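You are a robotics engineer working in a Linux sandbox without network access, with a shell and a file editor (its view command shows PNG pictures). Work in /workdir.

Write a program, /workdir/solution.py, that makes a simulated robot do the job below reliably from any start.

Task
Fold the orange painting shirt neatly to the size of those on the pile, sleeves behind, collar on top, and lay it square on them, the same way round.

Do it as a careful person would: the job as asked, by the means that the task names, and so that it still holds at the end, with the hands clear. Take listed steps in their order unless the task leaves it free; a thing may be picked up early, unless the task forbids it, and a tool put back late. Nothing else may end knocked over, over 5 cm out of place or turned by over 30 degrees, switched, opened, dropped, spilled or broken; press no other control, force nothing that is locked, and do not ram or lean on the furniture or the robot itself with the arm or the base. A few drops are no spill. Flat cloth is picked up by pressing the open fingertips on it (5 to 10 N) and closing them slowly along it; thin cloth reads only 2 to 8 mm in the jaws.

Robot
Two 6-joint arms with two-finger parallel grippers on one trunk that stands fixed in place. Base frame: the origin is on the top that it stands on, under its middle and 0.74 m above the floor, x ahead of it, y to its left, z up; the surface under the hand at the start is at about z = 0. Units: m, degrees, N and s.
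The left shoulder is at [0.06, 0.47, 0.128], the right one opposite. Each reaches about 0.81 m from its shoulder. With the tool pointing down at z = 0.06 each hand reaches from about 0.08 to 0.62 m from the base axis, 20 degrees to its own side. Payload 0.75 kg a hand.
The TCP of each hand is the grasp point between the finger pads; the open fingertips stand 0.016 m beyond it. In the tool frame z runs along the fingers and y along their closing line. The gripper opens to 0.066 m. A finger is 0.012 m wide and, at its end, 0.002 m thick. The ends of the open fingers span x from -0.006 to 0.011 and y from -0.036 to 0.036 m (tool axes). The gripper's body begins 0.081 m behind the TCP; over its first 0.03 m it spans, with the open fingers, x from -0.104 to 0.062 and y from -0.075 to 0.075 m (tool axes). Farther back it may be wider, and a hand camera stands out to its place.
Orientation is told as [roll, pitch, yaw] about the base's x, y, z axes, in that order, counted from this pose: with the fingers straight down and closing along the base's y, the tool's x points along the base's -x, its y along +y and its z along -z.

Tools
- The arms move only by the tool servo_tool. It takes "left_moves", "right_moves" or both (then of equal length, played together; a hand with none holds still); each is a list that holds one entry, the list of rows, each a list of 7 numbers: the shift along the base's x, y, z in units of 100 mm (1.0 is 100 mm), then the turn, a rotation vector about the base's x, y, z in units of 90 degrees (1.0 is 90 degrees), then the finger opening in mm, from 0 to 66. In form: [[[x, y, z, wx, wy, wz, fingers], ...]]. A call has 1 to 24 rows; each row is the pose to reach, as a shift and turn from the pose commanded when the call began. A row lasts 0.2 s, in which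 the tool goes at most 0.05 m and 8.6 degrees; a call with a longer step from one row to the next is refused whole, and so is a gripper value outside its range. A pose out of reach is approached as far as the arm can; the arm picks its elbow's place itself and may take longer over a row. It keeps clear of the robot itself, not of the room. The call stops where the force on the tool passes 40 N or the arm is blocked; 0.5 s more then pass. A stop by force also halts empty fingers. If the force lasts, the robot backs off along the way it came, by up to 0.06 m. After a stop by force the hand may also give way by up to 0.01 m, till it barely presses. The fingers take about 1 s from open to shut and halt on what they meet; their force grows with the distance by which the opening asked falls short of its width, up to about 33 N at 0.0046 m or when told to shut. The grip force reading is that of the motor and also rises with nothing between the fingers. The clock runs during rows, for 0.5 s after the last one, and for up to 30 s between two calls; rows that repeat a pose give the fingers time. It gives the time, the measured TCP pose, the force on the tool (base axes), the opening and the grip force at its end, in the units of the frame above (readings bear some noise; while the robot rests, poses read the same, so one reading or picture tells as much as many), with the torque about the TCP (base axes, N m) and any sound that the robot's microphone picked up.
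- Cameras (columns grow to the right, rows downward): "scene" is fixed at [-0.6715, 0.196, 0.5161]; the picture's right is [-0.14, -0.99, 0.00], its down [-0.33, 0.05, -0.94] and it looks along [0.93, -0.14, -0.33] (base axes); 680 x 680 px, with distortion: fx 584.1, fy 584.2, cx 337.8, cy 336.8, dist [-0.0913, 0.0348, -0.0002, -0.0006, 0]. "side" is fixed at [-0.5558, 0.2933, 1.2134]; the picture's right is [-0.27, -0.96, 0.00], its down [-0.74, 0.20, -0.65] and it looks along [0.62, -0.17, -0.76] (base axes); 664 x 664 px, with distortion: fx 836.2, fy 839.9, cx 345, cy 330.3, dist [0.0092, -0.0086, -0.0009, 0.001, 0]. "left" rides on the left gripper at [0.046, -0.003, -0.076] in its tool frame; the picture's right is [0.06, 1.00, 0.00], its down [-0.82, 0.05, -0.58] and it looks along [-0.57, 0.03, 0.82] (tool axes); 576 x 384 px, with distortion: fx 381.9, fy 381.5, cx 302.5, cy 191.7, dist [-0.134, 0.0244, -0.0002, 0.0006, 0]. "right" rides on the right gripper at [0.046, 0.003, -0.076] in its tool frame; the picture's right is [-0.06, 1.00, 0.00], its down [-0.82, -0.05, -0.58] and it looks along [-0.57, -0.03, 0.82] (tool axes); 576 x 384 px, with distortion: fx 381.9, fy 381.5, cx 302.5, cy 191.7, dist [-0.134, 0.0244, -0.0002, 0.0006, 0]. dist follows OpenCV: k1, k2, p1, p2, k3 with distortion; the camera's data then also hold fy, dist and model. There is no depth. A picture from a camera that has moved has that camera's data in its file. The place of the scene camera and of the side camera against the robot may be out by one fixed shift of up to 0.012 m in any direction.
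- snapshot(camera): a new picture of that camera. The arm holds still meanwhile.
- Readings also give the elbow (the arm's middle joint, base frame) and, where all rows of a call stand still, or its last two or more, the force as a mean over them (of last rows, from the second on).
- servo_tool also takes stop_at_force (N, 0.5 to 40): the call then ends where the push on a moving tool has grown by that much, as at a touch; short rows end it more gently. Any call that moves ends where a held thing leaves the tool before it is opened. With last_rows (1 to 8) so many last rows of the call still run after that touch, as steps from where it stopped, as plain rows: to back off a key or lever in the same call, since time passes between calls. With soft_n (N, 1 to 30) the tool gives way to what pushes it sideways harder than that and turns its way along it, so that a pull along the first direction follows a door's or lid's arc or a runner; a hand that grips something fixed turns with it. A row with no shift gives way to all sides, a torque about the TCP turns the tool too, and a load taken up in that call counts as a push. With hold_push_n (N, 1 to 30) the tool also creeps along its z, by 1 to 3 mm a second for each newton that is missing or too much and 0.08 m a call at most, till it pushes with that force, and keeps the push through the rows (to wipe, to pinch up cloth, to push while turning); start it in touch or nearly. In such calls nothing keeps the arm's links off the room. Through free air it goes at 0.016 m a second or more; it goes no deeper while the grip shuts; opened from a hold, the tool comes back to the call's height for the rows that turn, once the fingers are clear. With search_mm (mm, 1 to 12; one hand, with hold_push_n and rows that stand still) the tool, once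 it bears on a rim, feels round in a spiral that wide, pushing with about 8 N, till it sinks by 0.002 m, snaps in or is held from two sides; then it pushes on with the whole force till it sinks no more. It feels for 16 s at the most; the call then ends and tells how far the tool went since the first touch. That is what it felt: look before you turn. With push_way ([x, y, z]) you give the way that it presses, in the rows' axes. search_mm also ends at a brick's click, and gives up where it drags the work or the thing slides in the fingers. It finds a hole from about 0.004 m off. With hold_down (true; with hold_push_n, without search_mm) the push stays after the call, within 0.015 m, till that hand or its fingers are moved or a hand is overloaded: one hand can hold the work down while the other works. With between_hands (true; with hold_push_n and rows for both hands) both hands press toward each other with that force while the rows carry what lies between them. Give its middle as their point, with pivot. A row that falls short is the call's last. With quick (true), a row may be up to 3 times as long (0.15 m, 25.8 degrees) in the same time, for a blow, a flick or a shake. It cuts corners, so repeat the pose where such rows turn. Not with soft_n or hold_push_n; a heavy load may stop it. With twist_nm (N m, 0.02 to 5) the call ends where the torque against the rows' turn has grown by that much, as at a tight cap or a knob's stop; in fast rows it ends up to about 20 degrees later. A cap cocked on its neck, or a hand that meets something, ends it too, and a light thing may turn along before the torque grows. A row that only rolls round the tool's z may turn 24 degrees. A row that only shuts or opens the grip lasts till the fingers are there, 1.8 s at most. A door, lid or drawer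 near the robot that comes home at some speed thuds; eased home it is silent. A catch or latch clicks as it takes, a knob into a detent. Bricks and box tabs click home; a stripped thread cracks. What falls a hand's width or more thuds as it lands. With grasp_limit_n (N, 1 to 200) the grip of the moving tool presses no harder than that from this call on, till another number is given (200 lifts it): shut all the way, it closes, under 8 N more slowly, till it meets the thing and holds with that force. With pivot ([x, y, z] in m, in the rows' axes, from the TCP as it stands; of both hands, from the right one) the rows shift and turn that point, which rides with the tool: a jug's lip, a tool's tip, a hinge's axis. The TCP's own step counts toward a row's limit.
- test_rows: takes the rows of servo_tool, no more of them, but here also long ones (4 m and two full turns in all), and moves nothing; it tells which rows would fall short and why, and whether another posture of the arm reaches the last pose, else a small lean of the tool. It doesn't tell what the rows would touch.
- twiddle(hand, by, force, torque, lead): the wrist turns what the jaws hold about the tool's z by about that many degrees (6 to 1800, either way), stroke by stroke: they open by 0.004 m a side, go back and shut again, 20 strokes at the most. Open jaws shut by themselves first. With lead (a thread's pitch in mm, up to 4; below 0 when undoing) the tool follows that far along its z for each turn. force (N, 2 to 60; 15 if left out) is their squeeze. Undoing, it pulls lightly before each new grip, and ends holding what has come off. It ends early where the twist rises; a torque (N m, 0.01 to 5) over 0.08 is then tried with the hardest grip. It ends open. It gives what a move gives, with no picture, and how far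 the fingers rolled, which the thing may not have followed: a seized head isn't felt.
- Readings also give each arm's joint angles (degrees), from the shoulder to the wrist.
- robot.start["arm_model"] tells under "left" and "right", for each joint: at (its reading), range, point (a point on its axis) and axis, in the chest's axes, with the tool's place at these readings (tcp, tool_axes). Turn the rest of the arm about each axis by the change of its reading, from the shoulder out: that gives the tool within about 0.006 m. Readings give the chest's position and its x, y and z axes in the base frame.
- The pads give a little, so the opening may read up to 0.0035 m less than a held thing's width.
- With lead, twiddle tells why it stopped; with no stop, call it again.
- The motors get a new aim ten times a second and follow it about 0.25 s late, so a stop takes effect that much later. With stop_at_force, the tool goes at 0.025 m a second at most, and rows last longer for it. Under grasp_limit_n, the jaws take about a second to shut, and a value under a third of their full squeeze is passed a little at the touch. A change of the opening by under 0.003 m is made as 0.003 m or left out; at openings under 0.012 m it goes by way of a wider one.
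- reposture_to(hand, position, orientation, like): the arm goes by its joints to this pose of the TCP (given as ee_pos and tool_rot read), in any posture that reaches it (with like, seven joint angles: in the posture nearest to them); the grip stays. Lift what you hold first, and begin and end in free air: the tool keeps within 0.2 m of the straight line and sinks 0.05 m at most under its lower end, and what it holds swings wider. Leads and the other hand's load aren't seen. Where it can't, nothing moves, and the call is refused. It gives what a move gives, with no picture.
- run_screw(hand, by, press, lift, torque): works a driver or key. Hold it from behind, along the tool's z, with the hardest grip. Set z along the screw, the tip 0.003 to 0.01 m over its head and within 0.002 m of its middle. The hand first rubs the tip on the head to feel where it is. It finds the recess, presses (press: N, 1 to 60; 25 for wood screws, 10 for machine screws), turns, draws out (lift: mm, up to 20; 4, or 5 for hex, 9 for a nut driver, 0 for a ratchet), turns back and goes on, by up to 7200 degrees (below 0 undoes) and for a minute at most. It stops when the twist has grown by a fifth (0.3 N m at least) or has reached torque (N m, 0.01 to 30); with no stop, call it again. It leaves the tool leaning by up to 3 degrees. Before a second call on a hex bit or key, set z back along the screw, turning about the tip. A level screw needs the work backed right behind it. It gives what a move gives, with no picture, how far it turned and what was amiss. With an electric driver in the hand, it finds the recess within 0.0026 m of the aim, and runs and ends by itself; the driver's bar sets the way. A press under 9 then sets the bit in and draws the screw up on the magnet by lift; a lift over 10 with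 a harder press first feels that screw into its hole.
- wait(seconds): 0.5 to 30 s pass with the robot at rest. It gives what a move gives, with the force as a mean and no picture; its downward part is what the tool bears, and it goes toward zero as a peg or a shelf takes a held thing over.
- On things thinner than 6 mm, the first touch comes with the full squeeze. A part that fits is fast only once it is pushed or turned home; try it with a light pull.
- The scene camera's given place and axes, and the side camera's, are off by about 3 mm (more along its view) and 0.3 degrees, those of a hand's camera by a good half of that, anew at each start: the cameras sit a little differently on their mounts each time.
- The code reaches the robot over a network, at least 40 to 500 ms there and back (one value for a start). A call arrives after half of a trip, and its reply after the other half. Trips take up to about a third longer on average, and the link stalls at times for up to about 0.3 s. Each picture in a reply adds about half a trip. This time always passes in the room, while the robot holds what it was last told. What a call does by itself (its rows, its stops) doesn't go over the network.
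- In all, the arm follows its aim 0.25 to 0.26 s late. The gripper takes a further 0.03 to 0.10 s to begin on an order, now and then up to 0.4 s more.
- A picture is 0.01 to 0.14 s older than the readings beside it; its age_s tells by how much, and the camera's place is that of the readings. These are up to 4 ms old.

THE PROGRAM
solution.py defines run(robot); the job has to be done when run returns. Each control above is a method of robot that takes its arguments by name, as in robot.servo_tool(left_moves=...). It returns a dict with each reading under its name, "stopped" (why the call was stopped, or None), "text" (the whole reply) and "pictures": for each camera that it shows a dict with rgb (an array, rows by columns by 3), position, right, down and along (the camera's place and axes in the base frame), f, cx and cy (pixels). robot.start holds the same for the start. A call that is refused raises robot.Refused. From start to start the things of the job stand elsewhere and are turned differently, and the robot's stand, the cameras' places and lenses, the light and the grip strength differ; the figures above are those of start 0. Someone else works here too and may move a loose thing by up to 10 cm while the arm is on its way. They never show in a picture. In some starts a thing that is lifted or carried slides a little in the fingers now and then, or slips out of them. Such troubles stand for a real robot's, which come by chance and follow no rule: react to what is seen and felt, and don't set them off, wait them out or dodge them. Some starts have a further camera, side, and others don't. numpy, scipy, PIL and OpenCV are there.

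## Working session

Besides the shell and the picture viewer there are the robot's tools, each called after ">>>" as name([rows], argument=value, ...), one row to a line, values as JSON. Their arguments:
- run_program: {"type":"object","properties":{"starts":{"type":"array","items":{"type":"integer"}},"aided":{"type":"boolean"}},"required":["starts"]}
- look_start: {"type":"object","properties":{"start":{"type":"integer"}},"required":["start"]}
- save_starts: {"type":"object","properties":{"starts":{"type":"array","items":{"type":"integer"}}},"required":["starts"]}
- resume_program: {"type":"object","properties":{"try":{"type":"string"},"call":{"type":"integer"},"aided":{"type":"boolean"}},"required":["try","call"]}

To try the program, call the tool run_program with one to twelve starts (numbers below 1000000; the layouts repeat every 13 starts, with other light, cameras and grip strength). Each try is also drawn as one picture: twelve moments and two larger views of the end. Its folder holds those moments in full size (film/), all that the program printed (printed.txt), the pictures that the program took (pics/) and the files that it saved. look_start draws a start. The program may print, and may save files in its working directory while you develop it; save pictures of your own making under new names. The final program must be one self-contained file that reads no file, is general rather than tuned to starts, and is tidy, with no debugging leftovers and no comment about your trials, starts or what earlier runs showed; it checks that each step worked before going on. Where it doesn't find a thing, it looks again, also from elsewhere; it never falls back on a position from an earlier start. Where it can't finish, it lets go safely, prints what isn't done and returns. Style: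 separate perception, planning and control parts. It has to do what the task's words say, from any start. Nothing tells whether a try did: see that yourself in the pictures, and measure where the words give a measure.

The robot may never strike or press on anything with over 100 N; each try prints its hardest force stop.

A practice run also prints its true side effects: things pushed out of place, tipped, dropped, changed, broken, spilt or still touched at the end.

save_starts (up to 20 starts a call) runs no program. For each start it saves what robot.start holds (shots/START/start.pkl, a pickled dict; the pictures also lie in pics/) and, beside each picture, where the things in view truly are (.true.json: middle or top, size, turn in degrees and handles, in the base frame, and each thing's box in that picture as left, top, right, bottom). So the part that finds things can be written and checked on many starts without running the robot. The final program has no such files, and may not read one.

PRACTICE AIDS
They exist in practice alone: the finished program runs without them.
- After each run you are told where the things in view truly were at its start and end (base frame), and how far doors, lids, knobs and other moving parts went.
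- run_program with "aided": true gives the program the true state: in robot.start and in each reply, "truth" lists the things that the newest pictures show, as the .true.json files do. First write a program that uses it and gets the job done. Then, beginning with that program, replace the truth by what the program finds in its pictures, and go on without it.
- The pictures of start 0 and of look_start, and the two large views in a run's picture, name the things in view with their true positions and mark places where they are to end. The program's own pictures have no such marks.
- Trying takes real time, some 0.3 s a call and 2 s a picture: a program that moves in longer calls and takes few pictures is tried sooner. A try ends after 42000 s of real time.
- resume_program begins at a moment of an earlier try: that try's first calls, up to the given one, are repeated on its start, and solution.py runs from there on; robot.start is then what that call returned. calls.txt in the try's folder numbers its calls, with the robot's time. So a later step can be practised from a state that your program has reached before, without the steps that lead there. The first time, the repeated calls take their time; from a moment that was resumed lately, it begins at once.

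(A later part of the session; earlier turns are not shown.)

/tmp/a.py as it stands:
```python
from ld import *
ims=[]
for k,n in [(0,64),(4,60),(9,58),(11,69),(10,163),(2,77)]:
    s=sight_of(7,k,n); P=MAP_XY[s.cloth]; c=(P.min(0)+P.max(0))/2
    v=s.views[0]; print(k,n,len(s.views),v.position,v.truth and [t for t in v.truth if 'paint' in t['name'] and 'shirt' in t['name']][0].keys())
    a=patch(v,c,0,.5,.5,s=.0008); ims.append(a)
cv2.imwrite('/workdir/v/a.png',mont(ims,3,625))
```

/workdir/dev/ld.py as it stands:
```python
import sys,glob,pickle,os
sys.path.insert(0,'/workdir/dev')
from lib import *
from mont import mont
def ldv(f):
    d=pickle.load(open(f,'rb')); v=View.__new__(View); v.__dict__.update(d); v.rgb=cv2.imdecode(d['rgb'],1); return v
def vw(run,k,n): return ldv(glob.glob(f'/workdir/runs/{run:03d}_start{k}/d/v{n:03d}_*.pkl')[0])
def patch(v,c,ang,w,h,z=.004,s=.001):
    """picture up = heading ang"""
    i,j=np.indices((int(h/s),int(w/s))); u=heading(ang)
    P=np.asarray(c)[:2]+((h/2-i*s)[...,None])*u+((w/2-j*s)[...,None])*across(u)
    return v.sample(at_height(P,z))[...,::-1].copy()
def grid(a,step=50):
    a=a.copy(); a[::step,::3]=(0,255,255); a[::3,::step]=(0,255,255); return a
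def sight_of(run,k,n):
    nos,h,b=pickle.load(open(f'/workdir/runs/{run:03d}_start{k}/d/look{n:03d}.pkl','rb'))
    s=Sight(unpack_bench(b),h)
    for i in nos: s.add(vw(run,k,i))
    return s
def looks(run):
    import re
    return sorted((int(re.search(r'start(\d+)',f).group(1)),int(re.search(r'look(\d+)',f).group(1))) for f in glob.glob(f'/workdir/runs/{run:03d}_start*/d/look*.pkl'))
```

View /workdir/v/a.png

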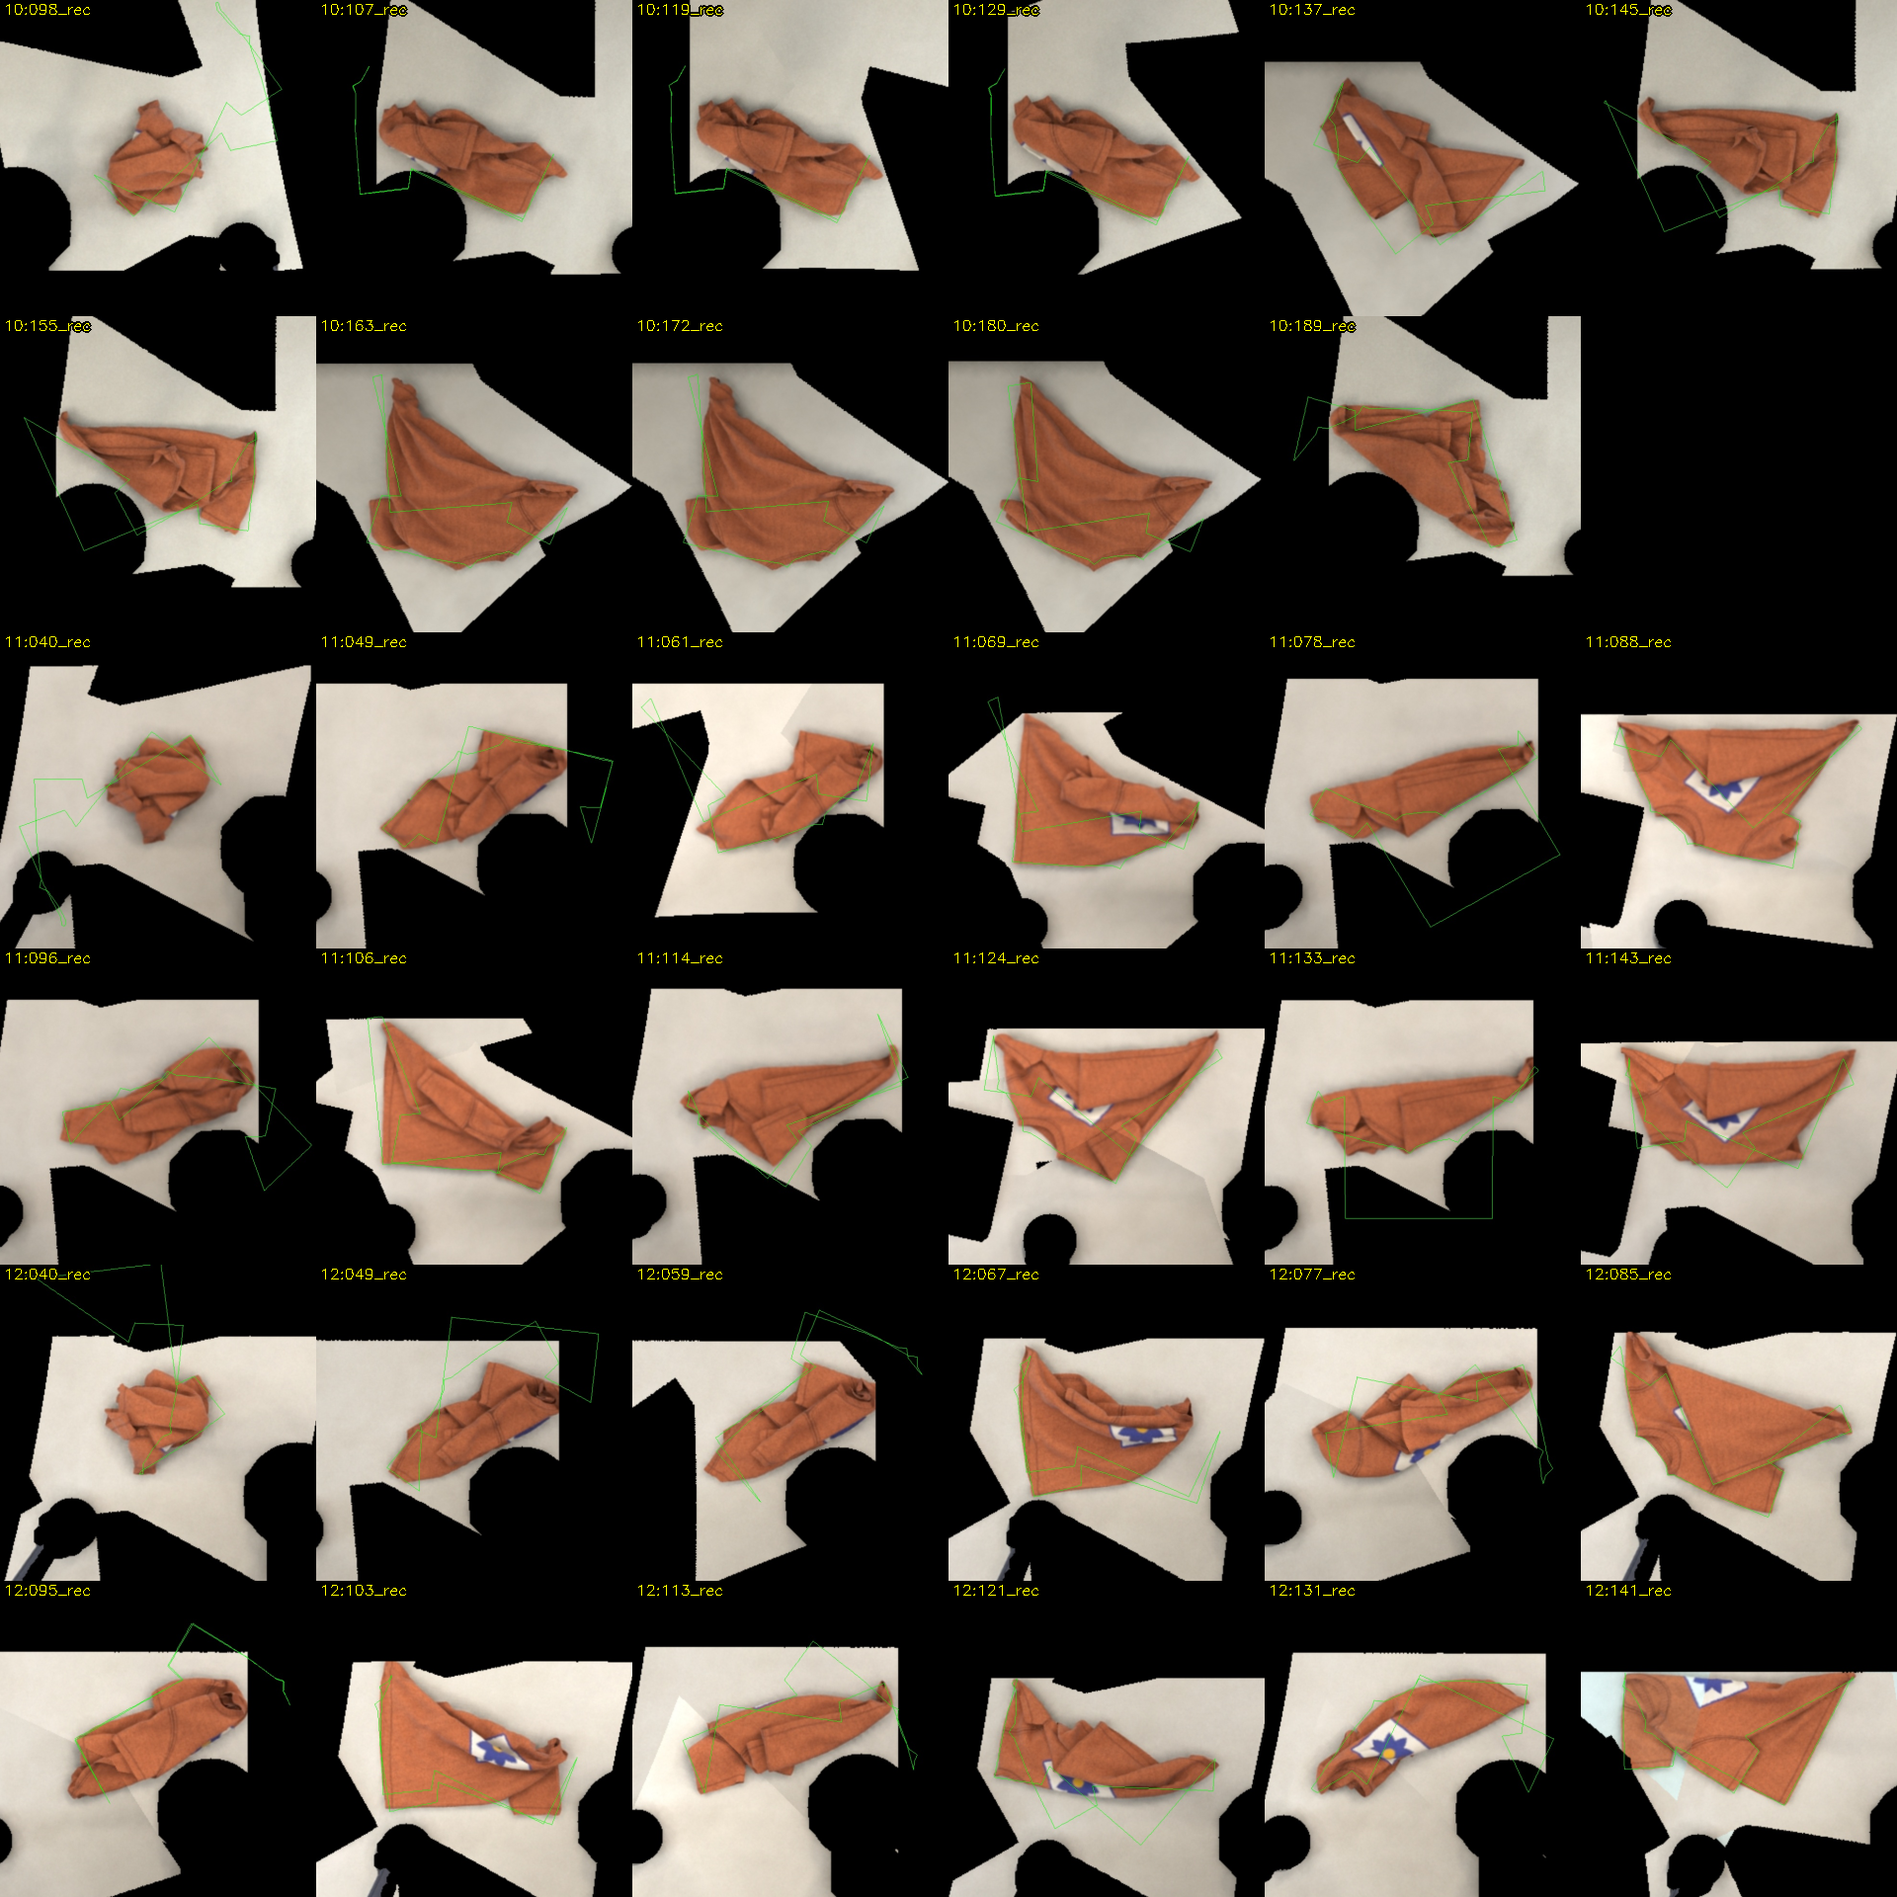

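```bash
cd /workdir && cat > dev/py <<'E'
#!/bin/bash
rm -f /workdir/v/a.png; PYTHONPATH=$PYTHONPATH:/workdir/dev exec python3 "$@"
E
chmod +x dev/py; dev/py /tmp/a.py; cat src/20_reach.py
```

```text
0 64 2 [0.3178 0.1408 0.5621] dict_keys(['name', 'centre', 'corners', 'top_z', 'own_corners', 'lies_open', 'neck'])
4 60 2 [ 0.3171 -0.0736  0.5607] dict_keys(['name', 'centre', 'corners', 'top_z', 'own_corners', 'lies_open', 'neck'])
9 58 1 [ 0.3177 -0.1398  0.5614] dict_keys(['name', 'centre', 'corners', 'top_z', 'own_corners', 'lies_open', 'neck'])
11 69 1 [ 0.1774 -0.1403  0.56  ] dict_keys(['name', 'centre', 'corners', 'top_z', 'own_corners', 'lies_open', 'neck'])
10 163 1 [ 0.317  -0.0729  0.5588] dict_keys(['name', 'centre', 'corners', 'top_z', 'own_corners', 'lies_open', 'neck'])
2 77 2 [ 0.3199 -0.1421  0.5601] dict_keys(['name', 'centre', 'corners', 'top_z', 'own_corners', 'lies_open', 'neck'])
# ======================================================================================
# Planning: postures and paths of the arms
# ======================================================================================

PARKED = np.radians([25, -42, 100, 0, 105, 0])
YAWS = np.radians(np.arange(-180, 180, 10))
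LEANS = np.radians(np.arange(-110, 111, 5))
TIP = np.array([0.002, 0.0, FINGERTIP])


class Room:
    """What the arms must keep clear of: the mast, their own bases, the table and the walls."""

    def __init__(self, wall_behind=-0.2, wall_ahead=0.56):
        self.wall_ahead, self.wall_behind = wall_ahead, wall_behind

    def gap(self, hand, q):
        balls = arm_balls(hand, q)
        x, y, z = np.moveaxis(balls, -1, 0)
        mast = np.hypot(x + 0.3 * np.clip(z - 0.08, 0, 0.5) - 0.07 * (z > 0.58), y)
        mast = mast - np.interp(z - BALL_RADII, [0.04, 0.1, 0.52, 0.6], [MAST_FOOT, 0.022, 0.022, 0.07])
        base = np.hypot(x - SHOULDER[hand][0], y - SHOULDER[hand][1])
        base = np.where(z < 0.2, base - np.where(z < 0.04, ARM_FOOT, 0.07), 1)
        table = np.where(np.arange(len(BALL_RADII)) < 2, 1, z - 0.015)
        walls = np.minimum(self.wall_ahead - x, x - self.wall_behind) - 0.01
        return (np.minimum(np.minimum(mast, base), np.minimum(table, walls)) - BALL_RADII).min(-1)


def camera_postures(view, places, along, room):
    """Postures that put the hand's camera at such places, looking along such ways; with its places and axes."""
    right = unit(np.cross(along, [1.0, 0, 0]))
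    spins = turn(2, np.radians(np.arange(0, 360, 20)))
    cameras = (np.stack([right, np.cross(along, right), along], -1)[:, None] @ spins).reshape(-1, 3, 3)
    places = np.repeat(places, len(spins), 0)
    axes = cameras @ view.mount[1].T
    q, possible = joints_for(view.hand, places - axes @ view.mount[0], axes)
    possible &= (np.abs(q[:, 3]) < np.radians(60)) & (q[:, 4] > np.radians(25))
    possible[possible] = room.gap(view.hand, q[possible]) > 0.025
    return q[possible], places[possible], cameras[possible]


def calibration_postures(view, flower, room, seed):
    """Postures on the hand's own side that look at the print from all round, in the order of the wrist's roll."""
    side = SIDE[view.hand]
    places = lattice([0.1, -0.1, 0.22], [0.45, 0.45, 0.57], 0.05).reshape(-1, 3) * [1, side, 1]
    q, places, _ = camera_postures(view, places, unit(flower - places), room)
    own_side = (side * arm_balls(view.hand, q)[..., 1] - BALL_RADII).min(-1) > 0.03
    steepness = np.where(own_side & (q[:, 0] < np.radians(100)), unit(places - flower)[:, 2], 0)
    q = q[steepness > min(0.55, 0.8 * steepness.max())]
    scaled = q * [2, 2, 1.5, 1.5, 1.5, 0.7]
    chosen = [np.random.default_rng(seed).integers(len(q))]
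    while len(chosen) < 8:
        chosen.append(np.argmax(norm(scaled[:, None] - scaled[chosen]).min(1)))
    return sorted(q[chosen], key=lambda posture: posture[5])


class Lookouts:
    """The postures from which a hand's camera looks down on the table while the other arm is parked."""

    def __init__(self, view, room):
        self.view, self.clear = copy.copy(view), clear_of_fingers(view)
        spots = lattice([0.04, -0.07], [0.46, 0.42], 0.07).reshape(-1, 2) * [1, SIDE[view.hand]]
        places = np.vstack([at_height(spots, height) for height in (0.44, 0.56)])
        ways = unit(at_height(np.vstack([[0, 0], 0.35 * heading(np.arange(6) * np.pi / 3)]), -1))
        q, places, axes = camera_postures(
            view, np.repeat(places, len(ways), 0), np.tile(ways, (len(places), 1)), room)
        pair = {view.hand: q, OTHER[view.hand]: PARKED}
        free = gap_between_arms(pair["left"], pair["right"]) > 0.08
        self.q, self.view.position, self.view.axes = q[free], places[free, None], axes[free]

    def best(self, points, now, used):
        """The posture that sees most of the points most steeply and is unlike those used, with its worth."""
        columns, rows = np.moveaxis(self.view.project(points).astype(int), -1, 0)
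        seen = self.clear[rows.clip(0, self.clear.shape[0] - 1), columns.clip(0, self.clear.shape[1] - 1)] > 0
        steepness = unit(self.view.position - points)[..., 2]
        worth = (seen * np.where(steepness > 0.81, steepness, 0.3 * steepness)).mean(1)
        worth -= 0.01 * np.abs(self.q - now).max(1)
        for posture in used:
            worth -= np.abs(self.q - posture).max(1) < 0.3
        return worth.max(), self.q[np.argmax(worth)]


def joint_ramp(start, end):
    """Rows, by hand, that go straight in the joints at the pace of free moves."""
    count = 1
    for hand in HANDS:
        tcp, axes = tool_pose(hand, np.linspace(start[hand], end[hand], 13))
        count = max(count, 12 * norm(np.diff(tcp, axis=0)).max() / 0.085,
                    12 * norm(turn_between(axes[:-1], axes[1:])).max() / np.radians(21))
    return {hand: np.linspace(start[hand], end[hand], int(np.ceil(count)) + 1)[1:] for hand in HANDS}


def free_route(start, goal, room, fixed=()):
    """Rows from one pair of postures to another that keep clear of everything; fixed hands stay put."""
    def margins(postures):
        gaps = [gap_between_arms(postures["left"], postures["right"]) - 0.03]
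        for hand, q in postures.items():
            gaps += [room.gap(hand, q) - 0.015, arm_balls(hand, q)[..., 2] - BALL_RADII - 0.09]
        return np.array([np.min(gap) for gap in gaps])

    def drawn_back(hand, share, amount):
        q = start[hand] + share * (goal[hand] - start[hand])
        swing = 0.5 * (np.minimum(q[0], PARKED[0]) - q[0])
        return q if hand in fixed else q + amount * np.r_[swing, (PARKED - q)[1:5], 0]

    start, goal = ({hand: postures[hand] for hand in HANDS} for postures in (start, goal))
    allowed = np.minimum(np.minimum(margins(start), margins(goal)) - 0.004, 0)
    detours = [[]]
    for shares in ((0.5,), (0.15, 0.85), (0, 1)):
        for amounts in sorted(itertools.product((0, 0.3, 0.6, 1), repeat=2), key=sum)[1:]:
            detours.append([{hand: drawn_back(hand, share, amount) for hand, amount in zip(HANDS, amounts)}
                            for share in shares])
    best, least = None, 0.012
    for detour in detours:
        stations = [start] + detour + [goal]
        ramps = [joint_ramp(a, b) for a, b in zip(stations, stations[1:])]
        rows = {hand: np.concatenate([ramp[hand] for ramp in ramps]) for hand in HANDS}
        lack = (allowed - margins(rows)).max()
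        if lack <= 0:
            return rows
        if lack < least:
            best, least = rows, lack
    if best is None:
        raise Trouble("no free way for the arms")
    return best


class Stroke:
    """A path of one hand's fingertips, from rows of x, y, z, yaw, lean and firmness. The tool should be held
    as tool_axes(yaw, lean) tells; the firmness is how much the yaw matters there."""

    def __init__(self, rows):
        self.points = rows[:, :3]
        self.yaw, self.lean, self.firmness = rows[:, 3:].T

    def axes(self, index, yaw_offset, lean_offset):
        return tool_axes(self.yaw[index] + yaw_offset, self.lean[index] * np.cos(yaw_offset) + lean_offset)


def tcp_at(tips, axes):
    """Where the TCP is when the lower edge of the fingertips is at these points."""
    return tips - axes @ TIP + 0.007 * np.abs(axes[..., 2:, 0]) * UP


def posture_costs(hand, stroke, room, other):
    """For each point of a stroke and each way to hold the tool: how awkward that is (inf if impossible).

    other is the other arm's track of joint angles, or its stroke if that is yet to be planned, or None.
    """
    axes = stroke.axes(np.arange(len(stroke.points))[:, None, None], YAWS[:, None], LEANS)
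    q, possible = joints_for(hand, tcp_at(stroke.points[:, None, None], axes), axes)
    cost = (8 * stroke.firmness[:, None] * wrap(YAWS, np.pi) ** 2)[..., None] + 0.5 * LEANS ** 2
    possible &= cost < 12
    gap = room.gap(hand, q[possible])
    index = np.nonzero(possible)[0]
    crowding = 0
    if isinstance(other, Stroke):
        way = (other.points - stroke.points)[index, None]
        beyond = ((arm_balls(hand, q[possible]) - stroke.points[index, None] - way / 2) * unit(way)).sum(-1)
        crowding = 40 * np.clip((beyond + BALL_RADII).max(-1) + 0.01, 0, 1)
    elif other is not None:
        pair = {hand: q[possible], OTHER[hand]: other[index]}
        gap = np.minimum(gap, gap_between_arms(pair["left"], pair["right"]) - 0.015)
    slack = np.minimum(q[possible] - JOINT_MIN, JOINT_MAX - q[possible]).min(-1)
    extra = np.full(cost.shape, np.inf)
    tight = crowding + 60 * np.clip(0.02 - gap, 0, 1) + 6 * np.clip(0.12 - slack, 0, 1) + 0.02 * q[possible, 5] ** 2
    extra[possible] = np.where(gap > 0, tight, np.inf)
    return cost + extra, q


def plan_stroke(hand, stroke, room, other=None, start_q=None):
    """Joint angles along a stroke, with the tool turned and leaned as little as the reach allows, and the cost."""
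    costs, q = posture_costs(hand, stroke, room, other)
    total = costs[0]
    if start_q is not None:
        apart = np.where(np.isfinite(total), np.abs(q[0] - start_q).max(-1), np.inf)
        total = np.where(apart <= apart.min(), total, np.inf)
    moves = list(itertools.product(range(-1, 2), range(-3, 4)))
    origins = []
    for cost, before, after in zip(costs[1:], q[..., 3::2], q[1:, ..., 3::2]):
        padded = np.pad(np.dstack([total, before]), ((0, 0), (3, 3), (0, 0)), constant_values=np.inf)
        options = np.array([np.roll(padded, move, (0, 1))[:, 3:-3] for move in moves])
        rolls = np.abs(options[..., 1:] - after).max(-1)
        options = np.where(rolls < 0.8, options[..., 0] + (np.square(moves) @ [0.12, 0.08])[:, None, None], np.inf)
        origins.append(options.argmin(0))
        total = options.min(0) + cost
    if not np.isfinite(total.min()):
        raise Trouble(f"the {hand} hand cannot follow the path")
    states = [np.array(np.unravel_index(total.argmin(), total.shape))]
    for origin in origins[::-1]:
        states.append(states[-1] - moves[origin[states[-1][0] % len(YAWS), states[-1][1]]])
    states = np.array(states[::-1])
    coarse = q[np.arange(len(states)), states[:, 0] % len(YAWS), states[:, 1]]
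    eased = ndimage.gaussian_filter1d(states.astype(float), 1.0, axis=0, mode="nearest")
    offsets = [YAWS[0], LEANS[0]] + eased * [YAWS[1] - YAWS[0], LEANS[1] - LEANS[0]]
    axes = stroke.axes(np.arange(len(states)), *offsets.T)
    fine, possible = joints_for(hand, tcp_at(stroke.points, axes), axes)
    possible &= np.abs(fine - coarse).max(-1) < 0.5
    return np.where(possible[:, None], fine, coarse), total.min() / len(states)


def plan_strokes(strokes, room, now=None):
    """Joint angles for strokes of equal length that are played together, and the cost.

    now holds the postures of hands that go on from where they are, or that stay there.
    """
    now = now or {}
    count = len(next(iter(strokes.values())).points)
    tracks = {hand: np.tile(q, (count, 1)) for hand, q in now.items() if hand not in strokes}
    farthest_first = sorted(strokes, key=lambda hand: -norm(strokes[hand].points - SHOULDER[hand]).max())
    total = 0
    for hand in farthest_first:
        other = tracks.get(OTHER[hand], strokes.get(OTHER[hand]))
        tracks[hand], cost = plan_stroke(hand, strokes[hand], room, other, now.get(hand))
        total += cost
    return {hand: tracks[hand] for hand in strokes}, total


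def waypoint(points, yaw, firmness, lean=0.0):
    """The rows of all hands' strokes at one moment."""
    return np.column_stack([points, *np.broadcast_arrays(yaw, lean, firmness, points[:, 0])[:3]])


def trace(waypoints):
    """Rows (moment by hand by column) that lead through the waypoints, all hands in step."""
    rows = [np.array(waypoints[:1])]
    for a, b in zip(waypoints, waypoints[1:]):
        count = max(norm((b - a)[:, :3]).max() / 0.041, np.abs(b - a)[:, 3:5].max() / np.radians(14), 1)
        rows.append(np.linspace(a, b, int(np.ceil(count)) + 1)[1:])
    return np.concatenate(rows)
```

View /workdir/v/a.png

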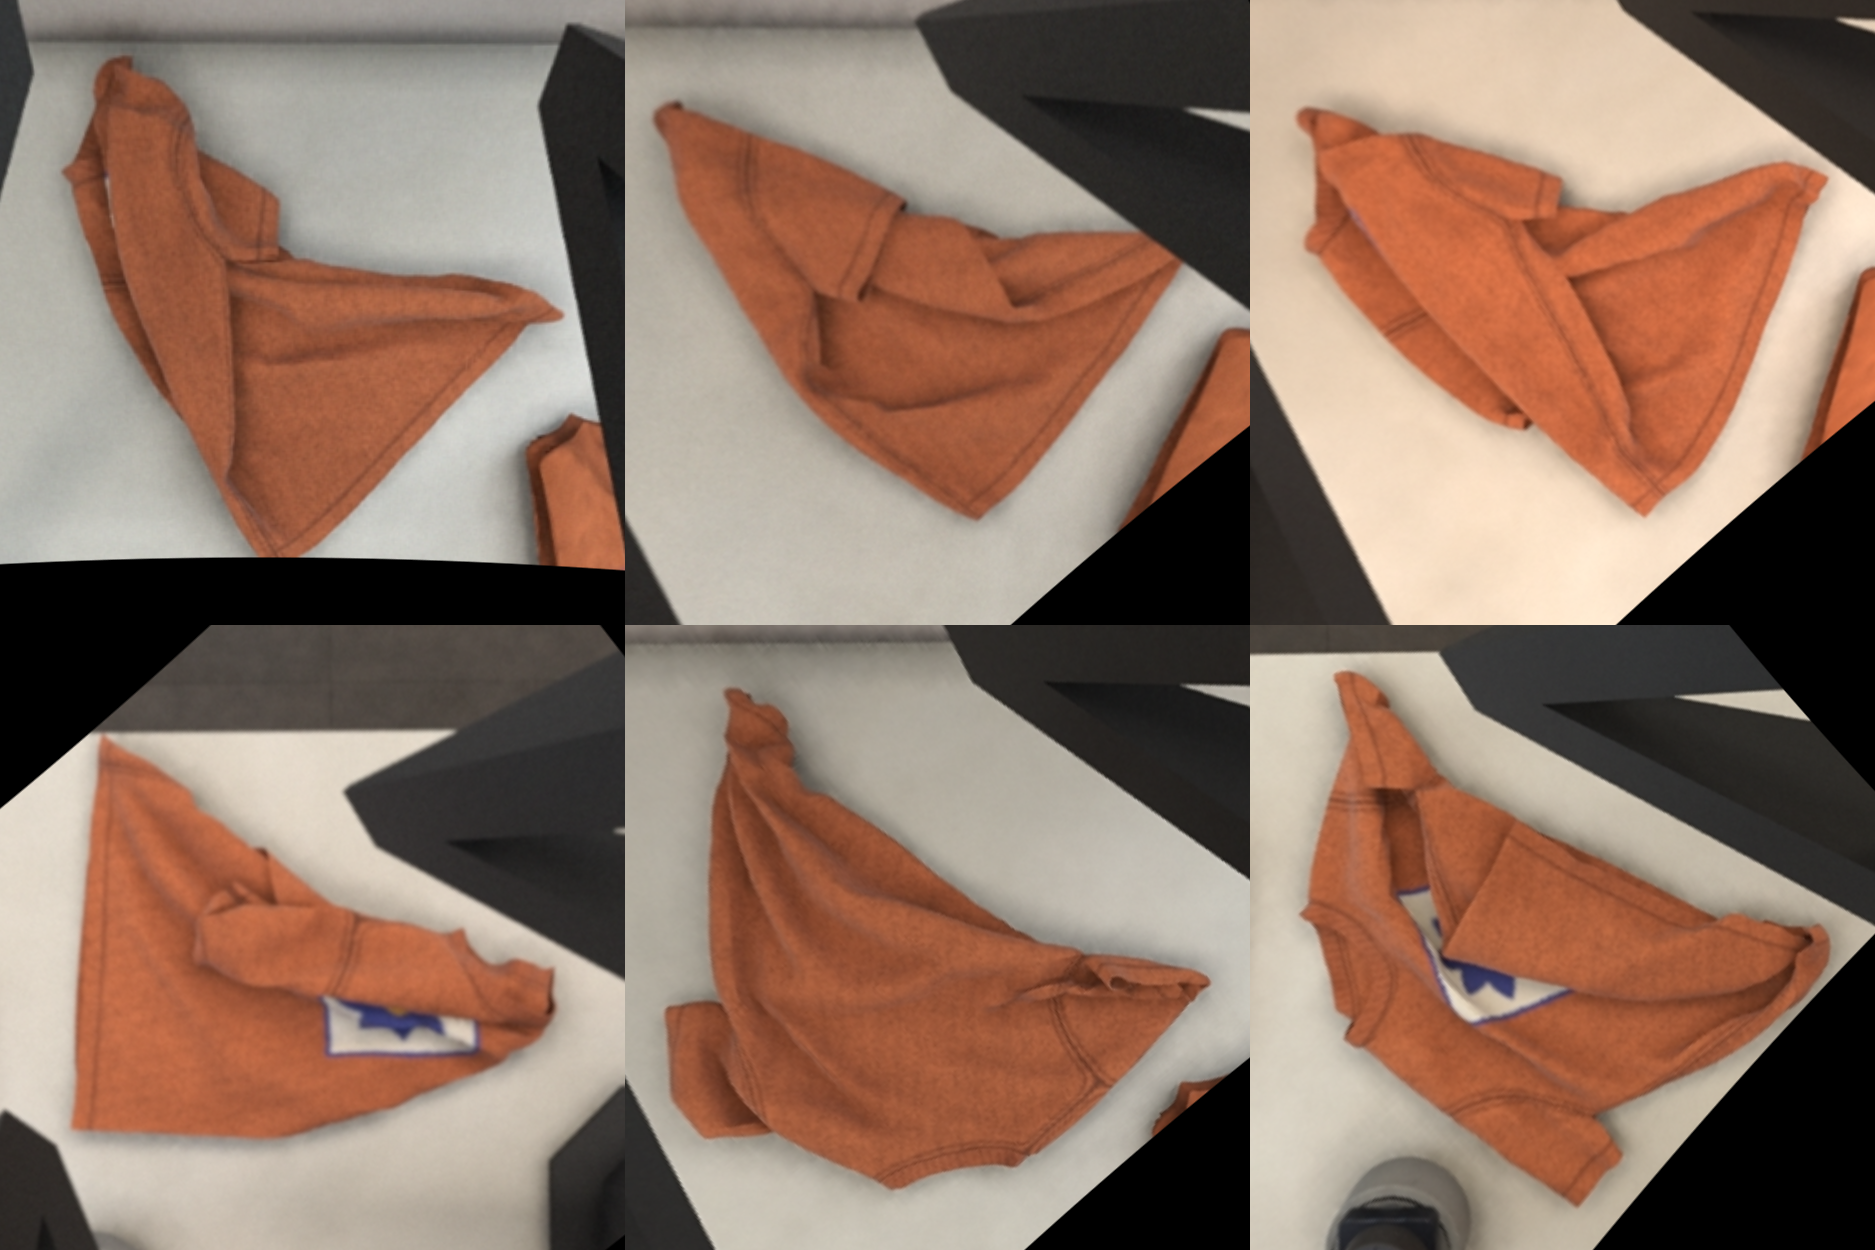

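```bash
cd /workdir && grep -E '^#|MOVE' runs/007_start7/log.txt | awk '{print $1,$2,$3,$4,$5}' | sed -n '48,135p' | sed 's/\[\[.*//' | uniq -w 4 | tr '\n' ';' ; echo; grep -E '^(LIE|MOVE|noplan|blocked|LETGO)' runs/007_start7/log.txt | sed -n '9,30p' | cut -c1-170; grep -E '^#(106|105|104) view' runs/007_start2/log.txt;  grep -E '^#(93|124) view' runs/007_start7/log.txt; grep BENCH runs/007_start*/log.txt | sed 's/np.float64//g; s/array//g' | cut -c15-400 | sed -E 's/([0-9]\.[0-9]{3})[0-9]+/\1/g'
```

```text
#35 t=50.8 r=117 r n=6q;#36 view left ;#37 t=53.6 r=123 l n=6q;#38 view right ;#39 t=60.8 r=138 r n=6q;#40 view right ;#41 t=63.9 r=145 l n=5q;#42 view left ;MOVE drawing_out 0.17 43 from;#43 t=70.3 r=163 l n=9q;#44 t=79.1 r=393 l n=8;#45 t=84.6 r=516 l n=23;#46 t=90.5 r=655 l n=23;#47 t=92.7 r=700 l n=5q;#48 view right ;#49 t=97.1 r=839 l n=11q;#50 view left ;MOVE stretching 0.35 32 from;#51 t=105.3 r=1019 l n=13q;#52 t=114.3 r=1212 l n=8;#53 t=116.7 r=1258 l n=3;MOVE stretching 0.35 32 from;#54 t=118.2 r=1287 l n=2q;#55 t=126.9 r=1527 l n=8;#56 t=131.3 r=1623 l n=17;#57 t=136.0 r=1742 l n=17;#58 t=139.3 r=1758 l n=11q;#59 view right ;#60 t=142.8 r=1765 l n=6q;#61 view left ;#62 t=145.7 r=1771 l n=3q;#63 view left ;MOVE drawing_out 0.25 48 from;#64 t=151.9 r=1786 l n=6q;#65 t=160.4 r=2042 l n=8;#66 t=165.3 r=2156 l n=20;#67 t=170.1 r=2253 l n=19;#68 t=175.2 r=2365 l n=19;#69 t=177.3 r=2372 l n=5q;#70 view right ;#71 t=181.5 r=2379 l n=10q;#72 view left ;MOVE stretching 0.33 31 from;#73 t=190.2 r=2398 l n=12q;#74 t=193.8 r=2466 l n=8;#75 t=198.1 r=2557 l n=17;#76 t=207.0 r=2721 l n=16;#77 t=210.6 r=2728 l n=12q;#78 view right ;#79 t=214.0 r=2739 l n=6q;#80 view left ;#81 t=216.8 r=2747 l n=3q;#82 view left ;MOVE spreading 0.88 44 from;#83 t=222.6 r=2761 l n=8q;#84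 t=235.9 r=2999 l n=8;#85 t=241.0 r=3095 l n=21;#86 t=245.9 r=3196 l n=20;#87 t=251.2 r=3322 l n=20;#88 t=254.0 r=3329 l n=8q;#89 view right ;
MOVE drawing_out 0.25 48 from [[0.551, 0.247, 0.0]] to [[0.3, 0.5, 0.012]] ()
LIE rec misfit 25.5 lack 126 [0.21   0.5581] 300 strain [-0.008  0.004 -0.025] folds 1 print 0
MOVE stretching 0.33 31 from [[0.295, 0.514, 0.0], [0.188, 0.144, 0.0]] to [[0.54, 0.252, 0.012], [0.54, -0.132, 0.012]] ()
LIE rec misfit 6.6 lack 28 [ 0.4731 -0.1477] 80 strain [-0.031 -0.    -0.052] folds 1 print 127
MOVE spreading 0.88 44 from [[0.297, 0.188, 0.0], [0.346, -0.122, 0.0]] to [[0.002, 0.223, 0.012], [0.105, -0.074, 0.012]] ()
LIE rec misfit 2.9 lack 9 [ 0.2452 -0.0799] 93 strain [-0.01   0.01  -0.017] folds 0 print 853
blocked right Stroke [18] [0.596 0.009 0.458]
noplan spreading the right hand cannot follow the path
blocked right Stroke [17 18 19 20] [0.595 0.026 0.447]
noplan spreading the right hand cannot follow the path
blocked right Stroke [18 19] [0.575 0.093 0.458]
noplan spreading the right hand cannot follow the path
blocked right Stroke [25] [0.596 0.004 0.459]
noplan spreading the right hand cannot follow the path
blocked right Stroke [24 25 26 27] [0.598 0.031 0.455]
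noplan spreading the right hand cannot follow the path
blocked right Stroke [25 26] [0.576 0.088 0.459]
noplan spreading the right hand cannot follow the path
MOVE drawing_out 0.16 45 from [[0.268, 0.339, 0.0]] to [[0.3, 0.5, 0.012]] ()
LIE rec misfit 17.9 lack 88 [-0.0696  0.4086] -383 strain [-0.003 -0.005 -0.04 ] folds 1 print 868
blocked left Stroke [18 19] [0.612 0.214 0.28 ]
noplan stretching the left hand cannot follow the path
#104 view left [[0.093, 0.092, 0.009], [0.343, 0.059, 0.002], [0.455, -0.243, 0.002], [-0.015, -0.186, 0.001]] [0.202, -0.289, 0.003] 0.81 0.031
#106 view right [[0.093, 0.092, 0.009], [0.343, 0.059, 0.002], [0.455, -0.243, 0.002], [-0.015, -0.186, 0.001]] [0.202, -0.289, 0.003] 0.81 0.031
#93 view left [[0.092, -0.087, 0.021], [0.392, -0.071, 0.002], [0.461, 0.275, 0.007], [-0.004, 0.231, 0.019]] [0.215, 0.341, 0.002] 0.98 0.023
#124 view left [[0.309, -0.04, 0.002], [0.086, -0.075, 0.001], [-0.015, 0.265, 0.011], [0.464, 0.226, 0.007]] [0.229, 0.334, 0.002] 0.94 0.03
0/log.txt:BENCH -0.05 0.646 ((-0.25), (0.646)) left [ 0.241 -0.153] 7.733 0.034 0.041 0.198 {'left': ([ 1.1, -0.1,  0.2, -4. , -0.3,  1.7]), 'right': ([-0.9,  0.1,  0.1,  2.2, -0.4,  2.7])}
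1/log.txt:BENCH -0.107 0.582 ((-0.307), (0.582)) left [ 0.13   -0.264] -9.203 0.035 0.041 0.199 {'left': ([-0.9,  0.9, -0.7,  1.3,  3.7,  0.9]), 'right': ([ 0.7, -0.1,  0.1, -0.7,  0.6,  1.5])}
10/log.txt:BENCH -0.05 0.642 ((-0.25), (0.642)) left [ 0.213 -0.248] 28.933 0.036 0.039 0.194 {'left': ([-1.8,  0.4, -1.2,  3.8,  3.7,  2. ]), 'right': ([-0. ,  0. , -0. ,  0.1, -0.5,  0.5])}
11/log.txt:BENCH -0.246 0.446 ((-0.446), (0.697)) right [0.150 0.209] 167.780 0.037 0.043 0.190 {'left': ([ 0.5, -0.3,  0.2, -1.9,  1.8,  1.4]), 'right': ([ 0.9,  0.1, -0.1, -0.9, -0.5,  1.3])}
12/log.txt:BENCH -0.258 0.399 ((-0.458), (0.649)) right [0.102 0.219 ] -150.088 0.035 0.041 0.195 {'left': ([-0.8, -0.2,  0.2,  0.8,  0.7,  1. ]), 'right': ([-0.6, -0.4,  0.5,  1.8, -0.5, -4.1])}
2/log.txt:BENCH -0.240 0.450 ((-0.240), (0.701)) right [0.210 0.248] 168.124 0.037 0.043 0.196 {'left': ([-0.2, -0.2, -0.1, -1.1,  1.4,  3.5]), 'right': ([ 0.8,  0.4, -0.2, -0.3, -2.4,  5. ])}
3/log.txt:BENCH -0.048 0.646 ((-0.248), (0.646)) left [ 0.290 -0.297] 27.311 0.036 0.039 0.195 {'left': ([-1.2, -0.3,  0.2,  3.7, -0.7, -0.5]), 'right': ([-0.3, -0.3,  0.4,  0.1, -1.1,  1. ])}
4/log.txt:BENCH -0.049 0.644 ((-0.249), (0.644)) left [ 0.277 -0.241] -27.231 0.036 0.045 0.185 {'left': ([ 0.1, -0.3,  0. ,  0.7, -0.6,  2.4]), 'right': ([-0.3,  0. , -0.2, -0.5,  0.6,  0.5])}
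5/log.txt:BENCH -0.258 0.401 ((-0.458), (0.651)) right [0.151 0.248] -144.130 0.036 0.039 0.196 {'left': ([-0.1, -0. ,  0. , -1.5,  1.2,  2. ]), 'right': ([ 0.4, -0.1, -0.1, -0.8,  0.5,  1.6])}
6/log.txt:BENCH -0.240 0.454 ((-0.240), (0.704)) right [0.227 0.259] -177.236 0.033 0.041 0.19 {'left': ([ 2.1,  1.4, -1.7, -3.7, -0.5, -0.7]), 'right': ([ 0. ,  0.2,  0.4, -1.7, -0.8,  5.1])}
7/log.txt:BENCH -0.097 0.594 ((-0.297), (0.594)) left [ 0.193 -0.235] 10.084 0.035 0.043 0.198 {'left': ([-0.4, -0.3,  0.4,  0.5, -0.8, -3. ]), 'right': ([-0.4,  0.3,  0.1,  0.7, -0.9,  1.9])}
9/log.txt:BENCH -0.053 0.64 ((-0.253), (0.64)) left [ 0.271 -0.294] -17.451 0.035 0.044 0.199 {'left': ([-0. , -0.4, -0.1,  1.3,  0.4, -3.6]), 'right': ([-1.2, -0.1, -0.3,  1.3,  2.3, -0.6])}
```

```bash
cd /workdir && cat src/10_seeing.py src/12_bench.py
```

```text
# ======================================================================================
# Perception: colours, the map of the table and the calibration of the arms
# ======================================================================================

CELL = 0.002
MAP_ORIGIN = np.array([-0.26, -0.66])
MAP_SHAPE = (490, 660)
MAP_XY = MAP_ORIGIN + CELL * np.stack(np.indices(MAP_SHAPE), -1)


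def to_cells(xy):
    return (np.asarray(xy)[..., :2] - MAP_ORIGIN) / CELL


def read_map(layer, xy):
    cells = to_cells(xy)
    return ndimage.map_coordinates(layer, cells.reshape(-1, 2).T, order=1, mode="nearest").reshape(cells.shape[:-1])


def polygon_mask(polygon):
    mask = np.zeros(MAP_SHAPE, np.uint8)
    cv2.fillPoly(mask, [np.rint(to_cells(polygon)[:, ::-1] * 8).astype(np.int32)], 1, shift=3)
    return mask > 0


def depth_inside(mask):
    """How far each cell lies inside the mask; below zero outside it."""
    inside = cv2.distanceTransform(mask.astype(np.uint8), cv2.DIST_L2, 5)
    outside = cv2.distanceTransform((~mask).astype(np.uint8), cv2.DIST_L2, 5)
    return CELL * np.where(mask, inside - 0.5, 0.5 - outside)


def disc(radius):
    return cv2.getStructuringElement(cv2.MORPH_ELLIPSE, (2 * radius + 1, 2 * radius + 1))


def morph(mask, operation, radius):
    return cv2.morphologyEx(mask.astype(np.uint8), operation, disc(radius)) > 0


def blobs(mask, least):
    """The connected parts of a mask that have at least so many cells, the largest first."""
    _, labels, stats, _ = cv2.connectedComponentsWithStats(mask.astype(np.uint8))
    sizes = stats[1:, cv2.CC_STAT_AREA]
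    return [labels == i + 1 for i in np.argsort(-sizes) if sizes[i] >= least]


def outline(mask):
    contours, _ = cv2.findContours(mask.astype(np.uint8), cv2.RETR_EXTERNAL, cv2.CHAIN_APPROX_NONE)
    return MAP_ORIGIN + CELL * max(contours, key=len)[:, 0, ::-1]


def hull(points):
    """The convex hull, counter-clockwise."""
    return cv2.convexHull(np.float32(points))[:, 0].astype(float)


def box(low, high):
    return np.array([[low[0], low[1]], [high[0], low[1]], [high[0], high[1]], [low[0], high[1]]])


def lattice(low, high, step):
    return np.stack(np.meshgrid(*[np.arange(a, b + step / 2, step) for a, b in zip(low, high)], indexing="ij"), -1)


def around(polygon, step):
    """Points all round a polygon, at most step apart."""
    return np.concatenate([np.linspace(a, b, int(np.ceil(norm(b - a) / step)), endpoint=False)
                           for a, b in zip(polygon, np.roll(polygon, -1, 0))])


def is_orange(rgb):
    hue, saturation, value = cv2.split(cv2.cvtColor(rgb, cv2.COLOR_RGB2HSV))
    return ((hue < 14) | (hue > 176)) & (saturation > 88) & (value > 42)


def is_blue(rgb):
    red, green, blue = cv2.split(rgb.astype(np.float32))
    return (blue > 1.36 * green + 6) & (blue > 1.15 * red) & (blue > 70)


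def clear_of_fingers(view):
    """Where the picture is not covered by the open fingers of its own hand (255), with a rim of zeros."""
    mask = np.zeros(view.rgb.shape[:2], np.uint8)
    mask[3:-3, 3:-3] = 255
    if view.hand:
        for finger in ([(0, 124), (184, 85), (190, 130), (92, 384), (0, 384)],
                       [(576, 145), (428, 100), (417, 144), (494, 384), (576, 384)]):
            corners = np.array(finger)
            if view.hand == "right":
                corners[:, 0] = 606 - corners[:, 0]
                corners[corners[:, 0] == 30] += (-30, 9)
            cv2.fillPoly(mask, [corners.astype(np.int32)], 0)
    return mask


def find_flower(view, height, near=None):
    """The middle of the largest whole flower print on the plane at that height, or None."""
    rgb = view.sample(at_height(MAP_XY, height))
    for petals in blobs(is_blue(rgb), 300):
        heart = ndimage.binary_fill_holes(petals) & ~petals
        warmth = np.clip(rgb[..., 0].astype(float) - rgb[..., 2], 0, None)[heart]
        if petals.sum() > 3500 or (warmth > 40).sum() < 12:
            continue
        middle = np.average(MAP_XY[heart], axis=0, weights=warmth)
        if norm(middle - MAP_XY[petals].mean(0)) < 0.012 and (near is None or norm(middle - near) < 0.16):
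            return middle
    return None


def print_marks(views, flower):
    """Three marks on the pile's print, and their pixels in each hand view that shows it."""
    half, step = 85, 0.001
    offsets = step * (np.stack(np.indices((2 * half + 1, 2 * half + 1))[::-1], -1) - half)
    patches = []
    for view in views:
        middle = find_flower(view, flower[2], flower[:2])
        if middle is not None:
            points = at_height(middle + offsets, flower[2])
            shade = cv2.GaussianBlur(np.log(view.sample(points)[..., 1].astype(np.float32) + 5), (0, 0), 1.5)
            clear = (view.sample(points, clear_of_fingers(view)) == 255).astype(np.uint8)
            patches.append((unit(view.position - flower)[2] + clear[30:-30, 30:-30].mean(), view, middle, shade, clear))
    marks = np.array([[0, 0], [45, 0], [0, 45]])
    sightings = []
    if patches:
        template = max(patches, key=lambda patch: patch[0])[3][half - 44:half + 45, half - 44:half + 45].copy()
    for _, view, middle, shade, clear in patches:
        warp = np.float32([[1, 0, half - 44], [0, 1, half - 44]])
        try:
            match, warp = cv2.findTransformECC(template, shade, warp, cv2.MOTION_AFFINE, (3, 60, 1e-5), clear, 3)
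        except cv2.error:
            continue
        if match > 0.9:
            found = (marks + 44) @ warp[:, :2].T + warp[:, 2] - half
            sightings.append((view, view.project(at_height(middle + step * found, flower[2]))))
    return at_height(step * marks, 0), sightings


def fit_joint_errors(views, flower):
    """The errors of the joint readings that make all views of the pile's print agree.

    Gives the errors by hand, the print's place, and the views that agree with it.
    """
    spread = np.radians([1.0, 0.8, 0.6, 2.5, 2.0, 3.0, 0.15, 0.15, 0.15])
    values = np.zeros(27)

    def errors_of(values):
        return {"left": values[:9] * spread, "right": values[9:18] * spread}

    def misses(values):
        errors, shifts = errors_of(values), values[18:].reshape(3, 3)
        points = flower + 0.05 * shifts[0] + marks + 0.004 * shifts * [[0], [1], [1]]
        for view, _ in sightings:
            view.correct(errors[view.hand])
        return np.array([view.project(points) - pixels for view, pixels in sightings])

    def residuals(values):
        miss = misses(values)
        return np.r_[miss[:, 0].ravel() / 0.6, (miss[:, 1:] - miss[:, :1]).ravel() / 0.5, values]

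    for _ in range(2):
        marks, sightings = print_marks(views, flower)
        if len(sightings) < 4:
            return errors_of(values), flower, []
        values[18:] = 0
        values = least_squares(residuals, values, max_nfev=6).x
        values = least_squares(residuals, values, loss="cauchy", f_scale=3, max_nfev=25).x
        agreeing = [view for (view, _), miss in zip(sightings, misses(values)) if norm(miss[0]) < 2.5]
        flower = flower + 0.05 * values[18:21]
        for view in views:
            view.correct(errors_of(values)[view.hand])
    return errors_of(values), flower, agreeing


# ======================================================================================
# Perception: the pile and the table
# ======================================================================================

USUAL_PILE_HEIGHT = 0.036
FLOWER_TO_COLLAR = 0.173
ROUND_CORNER = 0.008
TABLE_HALF_WIDTH = 0.55


def find_chest(view, height, near=None):
    """The frame of a folded shirt's top (from its flower toward its collar), or None."""
    flower = find_flower(view, height, near)
    if flower is None:
        return None
    angles = np.radians(np.arange(0, 360, 2.5))
    rings = at_height(flower + np.arange(0.028, 0.042, 0.001)[:, None, None] * heading(angles), height)
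    if view.sample(rings, clear_of_fingers(view)).min() < 255:
        return None
    petal = np.angle(-(view.sample(rings)[..., 1] * np.exp(8j * angles)).sum()) / 8
    frames = [Frame(flower, wrap(petal + i * np.pi / 4)) for i in range(8)]
    shoulders = lattice([0.075, -0.065], [0.14, 0.065], 0.005)
    shares = [is_orange(view.sample(at_height(frame.to_table(shoulders), height))).mean() for frame in frames]
    return frames[np.argmax(shares)] if max(shares) > 0.85 else None


def measure_top(view, chest, height):
    """How far a folded shirt reaches behind its flower and how wide it is; None unless it is seen whole."""
    local = lattice([-0.12, -0.15], [0.22, 0.15], CELL)
    points = at_height(chest.to_table(local), height)
    cloth = blobs(is_orange(view.sample(points)), 1)[0]
    clear = view.sample(points, clear_of_fingers(view)) == 255
    if not ndimage.binary_erosion(clear, iterations=2)[cloth].all():
        return None
    width = CELL * np.median(cloth[np.abs(local[:, 0, 0] - 0.1) < 0.03].sum(1))
    return ROUND_CORNER - np.percentile(local[cloth][:, 0], 0.3), width


class Pile:
    """The folded shirts. Their frame lies at the top one's flower and heads toward its collar."""

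    def __init__(self, frame, height, tail, width):
        self.frame, self.height, self.tail, self.width = frame, height, tail, width
        self.length = tail + FLOWER_TO_COLLAR

    def corners(self, margin=0.0):
        half = self.width / 2 + margin
        return self.frame.to_table(box([-self.tail - margin, -half], [FLOWER_TO_COLLAR + margin, half]))

    def distance(self, xy):
        middle = [(FLOWER_TO_COLLAR - self.tail) / 2, 0]
        excess = np.abs(self.frame.to_local(xy) - middle) - [self.length / 2, self.width / 2]
        return norm(np.maximum(excess, 0)) + np.minimum(excess.max(-1), 0)

    def shadow(self, view, height):
        """The cells of the plane at that height which the pile covers or hides from the camera."""
        corners, camera = self.corners(0.014), view.position
        cast = camera[:2] + (corners - camera[:2]) * (camera[2] - height) / (camera[2] - self.height)
        return polygon_mask(hull(np.vstack([corners, cast])))


def find_pile(views, height, near=None):
    """The pile, placed by the view that looks most steeply down on it, or None."""
    found = []
    for view in views:
        chest = find_chest(view, height, near)
        size = chest and measure_top(view, chest, height)
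        if size and 0.02 < size[0] < 0.1 and 0.14 < size[1] < 0.25:
            found.append((unit(view.position - at_height(chest.origin, height))[2], chest, size))
    if not found:
        return None
    _, chest, _ = max(found, key=lambda entry: entry[0])
    return Pile(chest, height, *np.percentile([size for _, _, size in found], 25, axis=0))


def find_table_ends(views):
    """The x of the table's back and front ends, each with whether a wall may stand there."""
    steps, counts, falls = (np.zeros(MAP_SHAPE[0]) for _ in range(3))
    points, rows = at_height(MAP_XY, 0), MAP_XY[:, 0, 0]
    for view in views:
        rgb = view.sample(points)
        usable = (view.sample(points, clear_of_fingers(view)) == 255) & ~is_orange(rgb)
        usable &= (unit(view.position - points)[..., 2] > 0.5) & (np.abs(MAP_XY[..., 1]) < 0.4)
        usable = morph(usable, cv2.MORPH_ERODE, 10)
        shade = cv2.blur(np.log(rgb.mean(-1) + 8), (9, 1))
        steps += (usable & (np.ptp([np.roll(shade, i, 0) for i in range(-3, 4)], axis=0) > 0.1)).sum(1)
        falls += (usable & (np.abs(np.roll(shade, 8, 0) - np.roll(shade, -8, 0)) > 0.5)).sum(1)
        counts += usable.sum(1)
    steps, falls = steps / (counts + 10), falls / (counts + 10)
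    ends = []
    for outward in (np.nonzero(rows < -0.02)[0][::-1], np.nonzero(rows > 0.3)[0]):
        edge = outward[steps[outward] > 0.6]
        if len(edge):
            edge = edge[np.abs(edge - edge[0]) <= 8]
            ends.append((rows[edge].mean(), falls[edge].mean() < 0.5))
        else:
            ends.append((rows[[outward[0], *outward[counts[outward] > 30]][-1]], True))
    return ends


class Bench:
    """The table with the pile. The folder is the hand on the free half, the stacker the one beside the pile."""

    def __init__(self, pile, ends):
        self.pile = pile
        (self.back, wall_behind), (self.front, wall_ahead) = ends
        self.walls = self.back - (0 if wall_behind else 0.2), self.front + (0 if wall_ahead else 0.25)
        self.folder = "left" if pile.corners().mean(0)[1] < 0 else "right"
        self.stacker = OTHER[self.folder]
        self.side = SIDE[self.folder]

    def on_table(self, xy):
        """How far points lie inside the table's rim."""
        x, y = np.moveaxis(xy, -1, 0)
        return np.minimum(np.minimum(x - self.back, self.front - x), TABLE_HALF_WIDTH - np.abs(y))

    def clearance(self, xy):
        """How far points are from what stands on the table or beside it."""
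        return np.min([norm(xy) - MAST_FOOT, self.pile.distance(xy) - 0.012,
                       xy[..., 0] - self.walls[0], self.walls[1] - xy[..., 0],
                       *[norm(xy - SHOULDER[hand][:2]) - ARM_FOOT for hand in HANDS]], 0)
```

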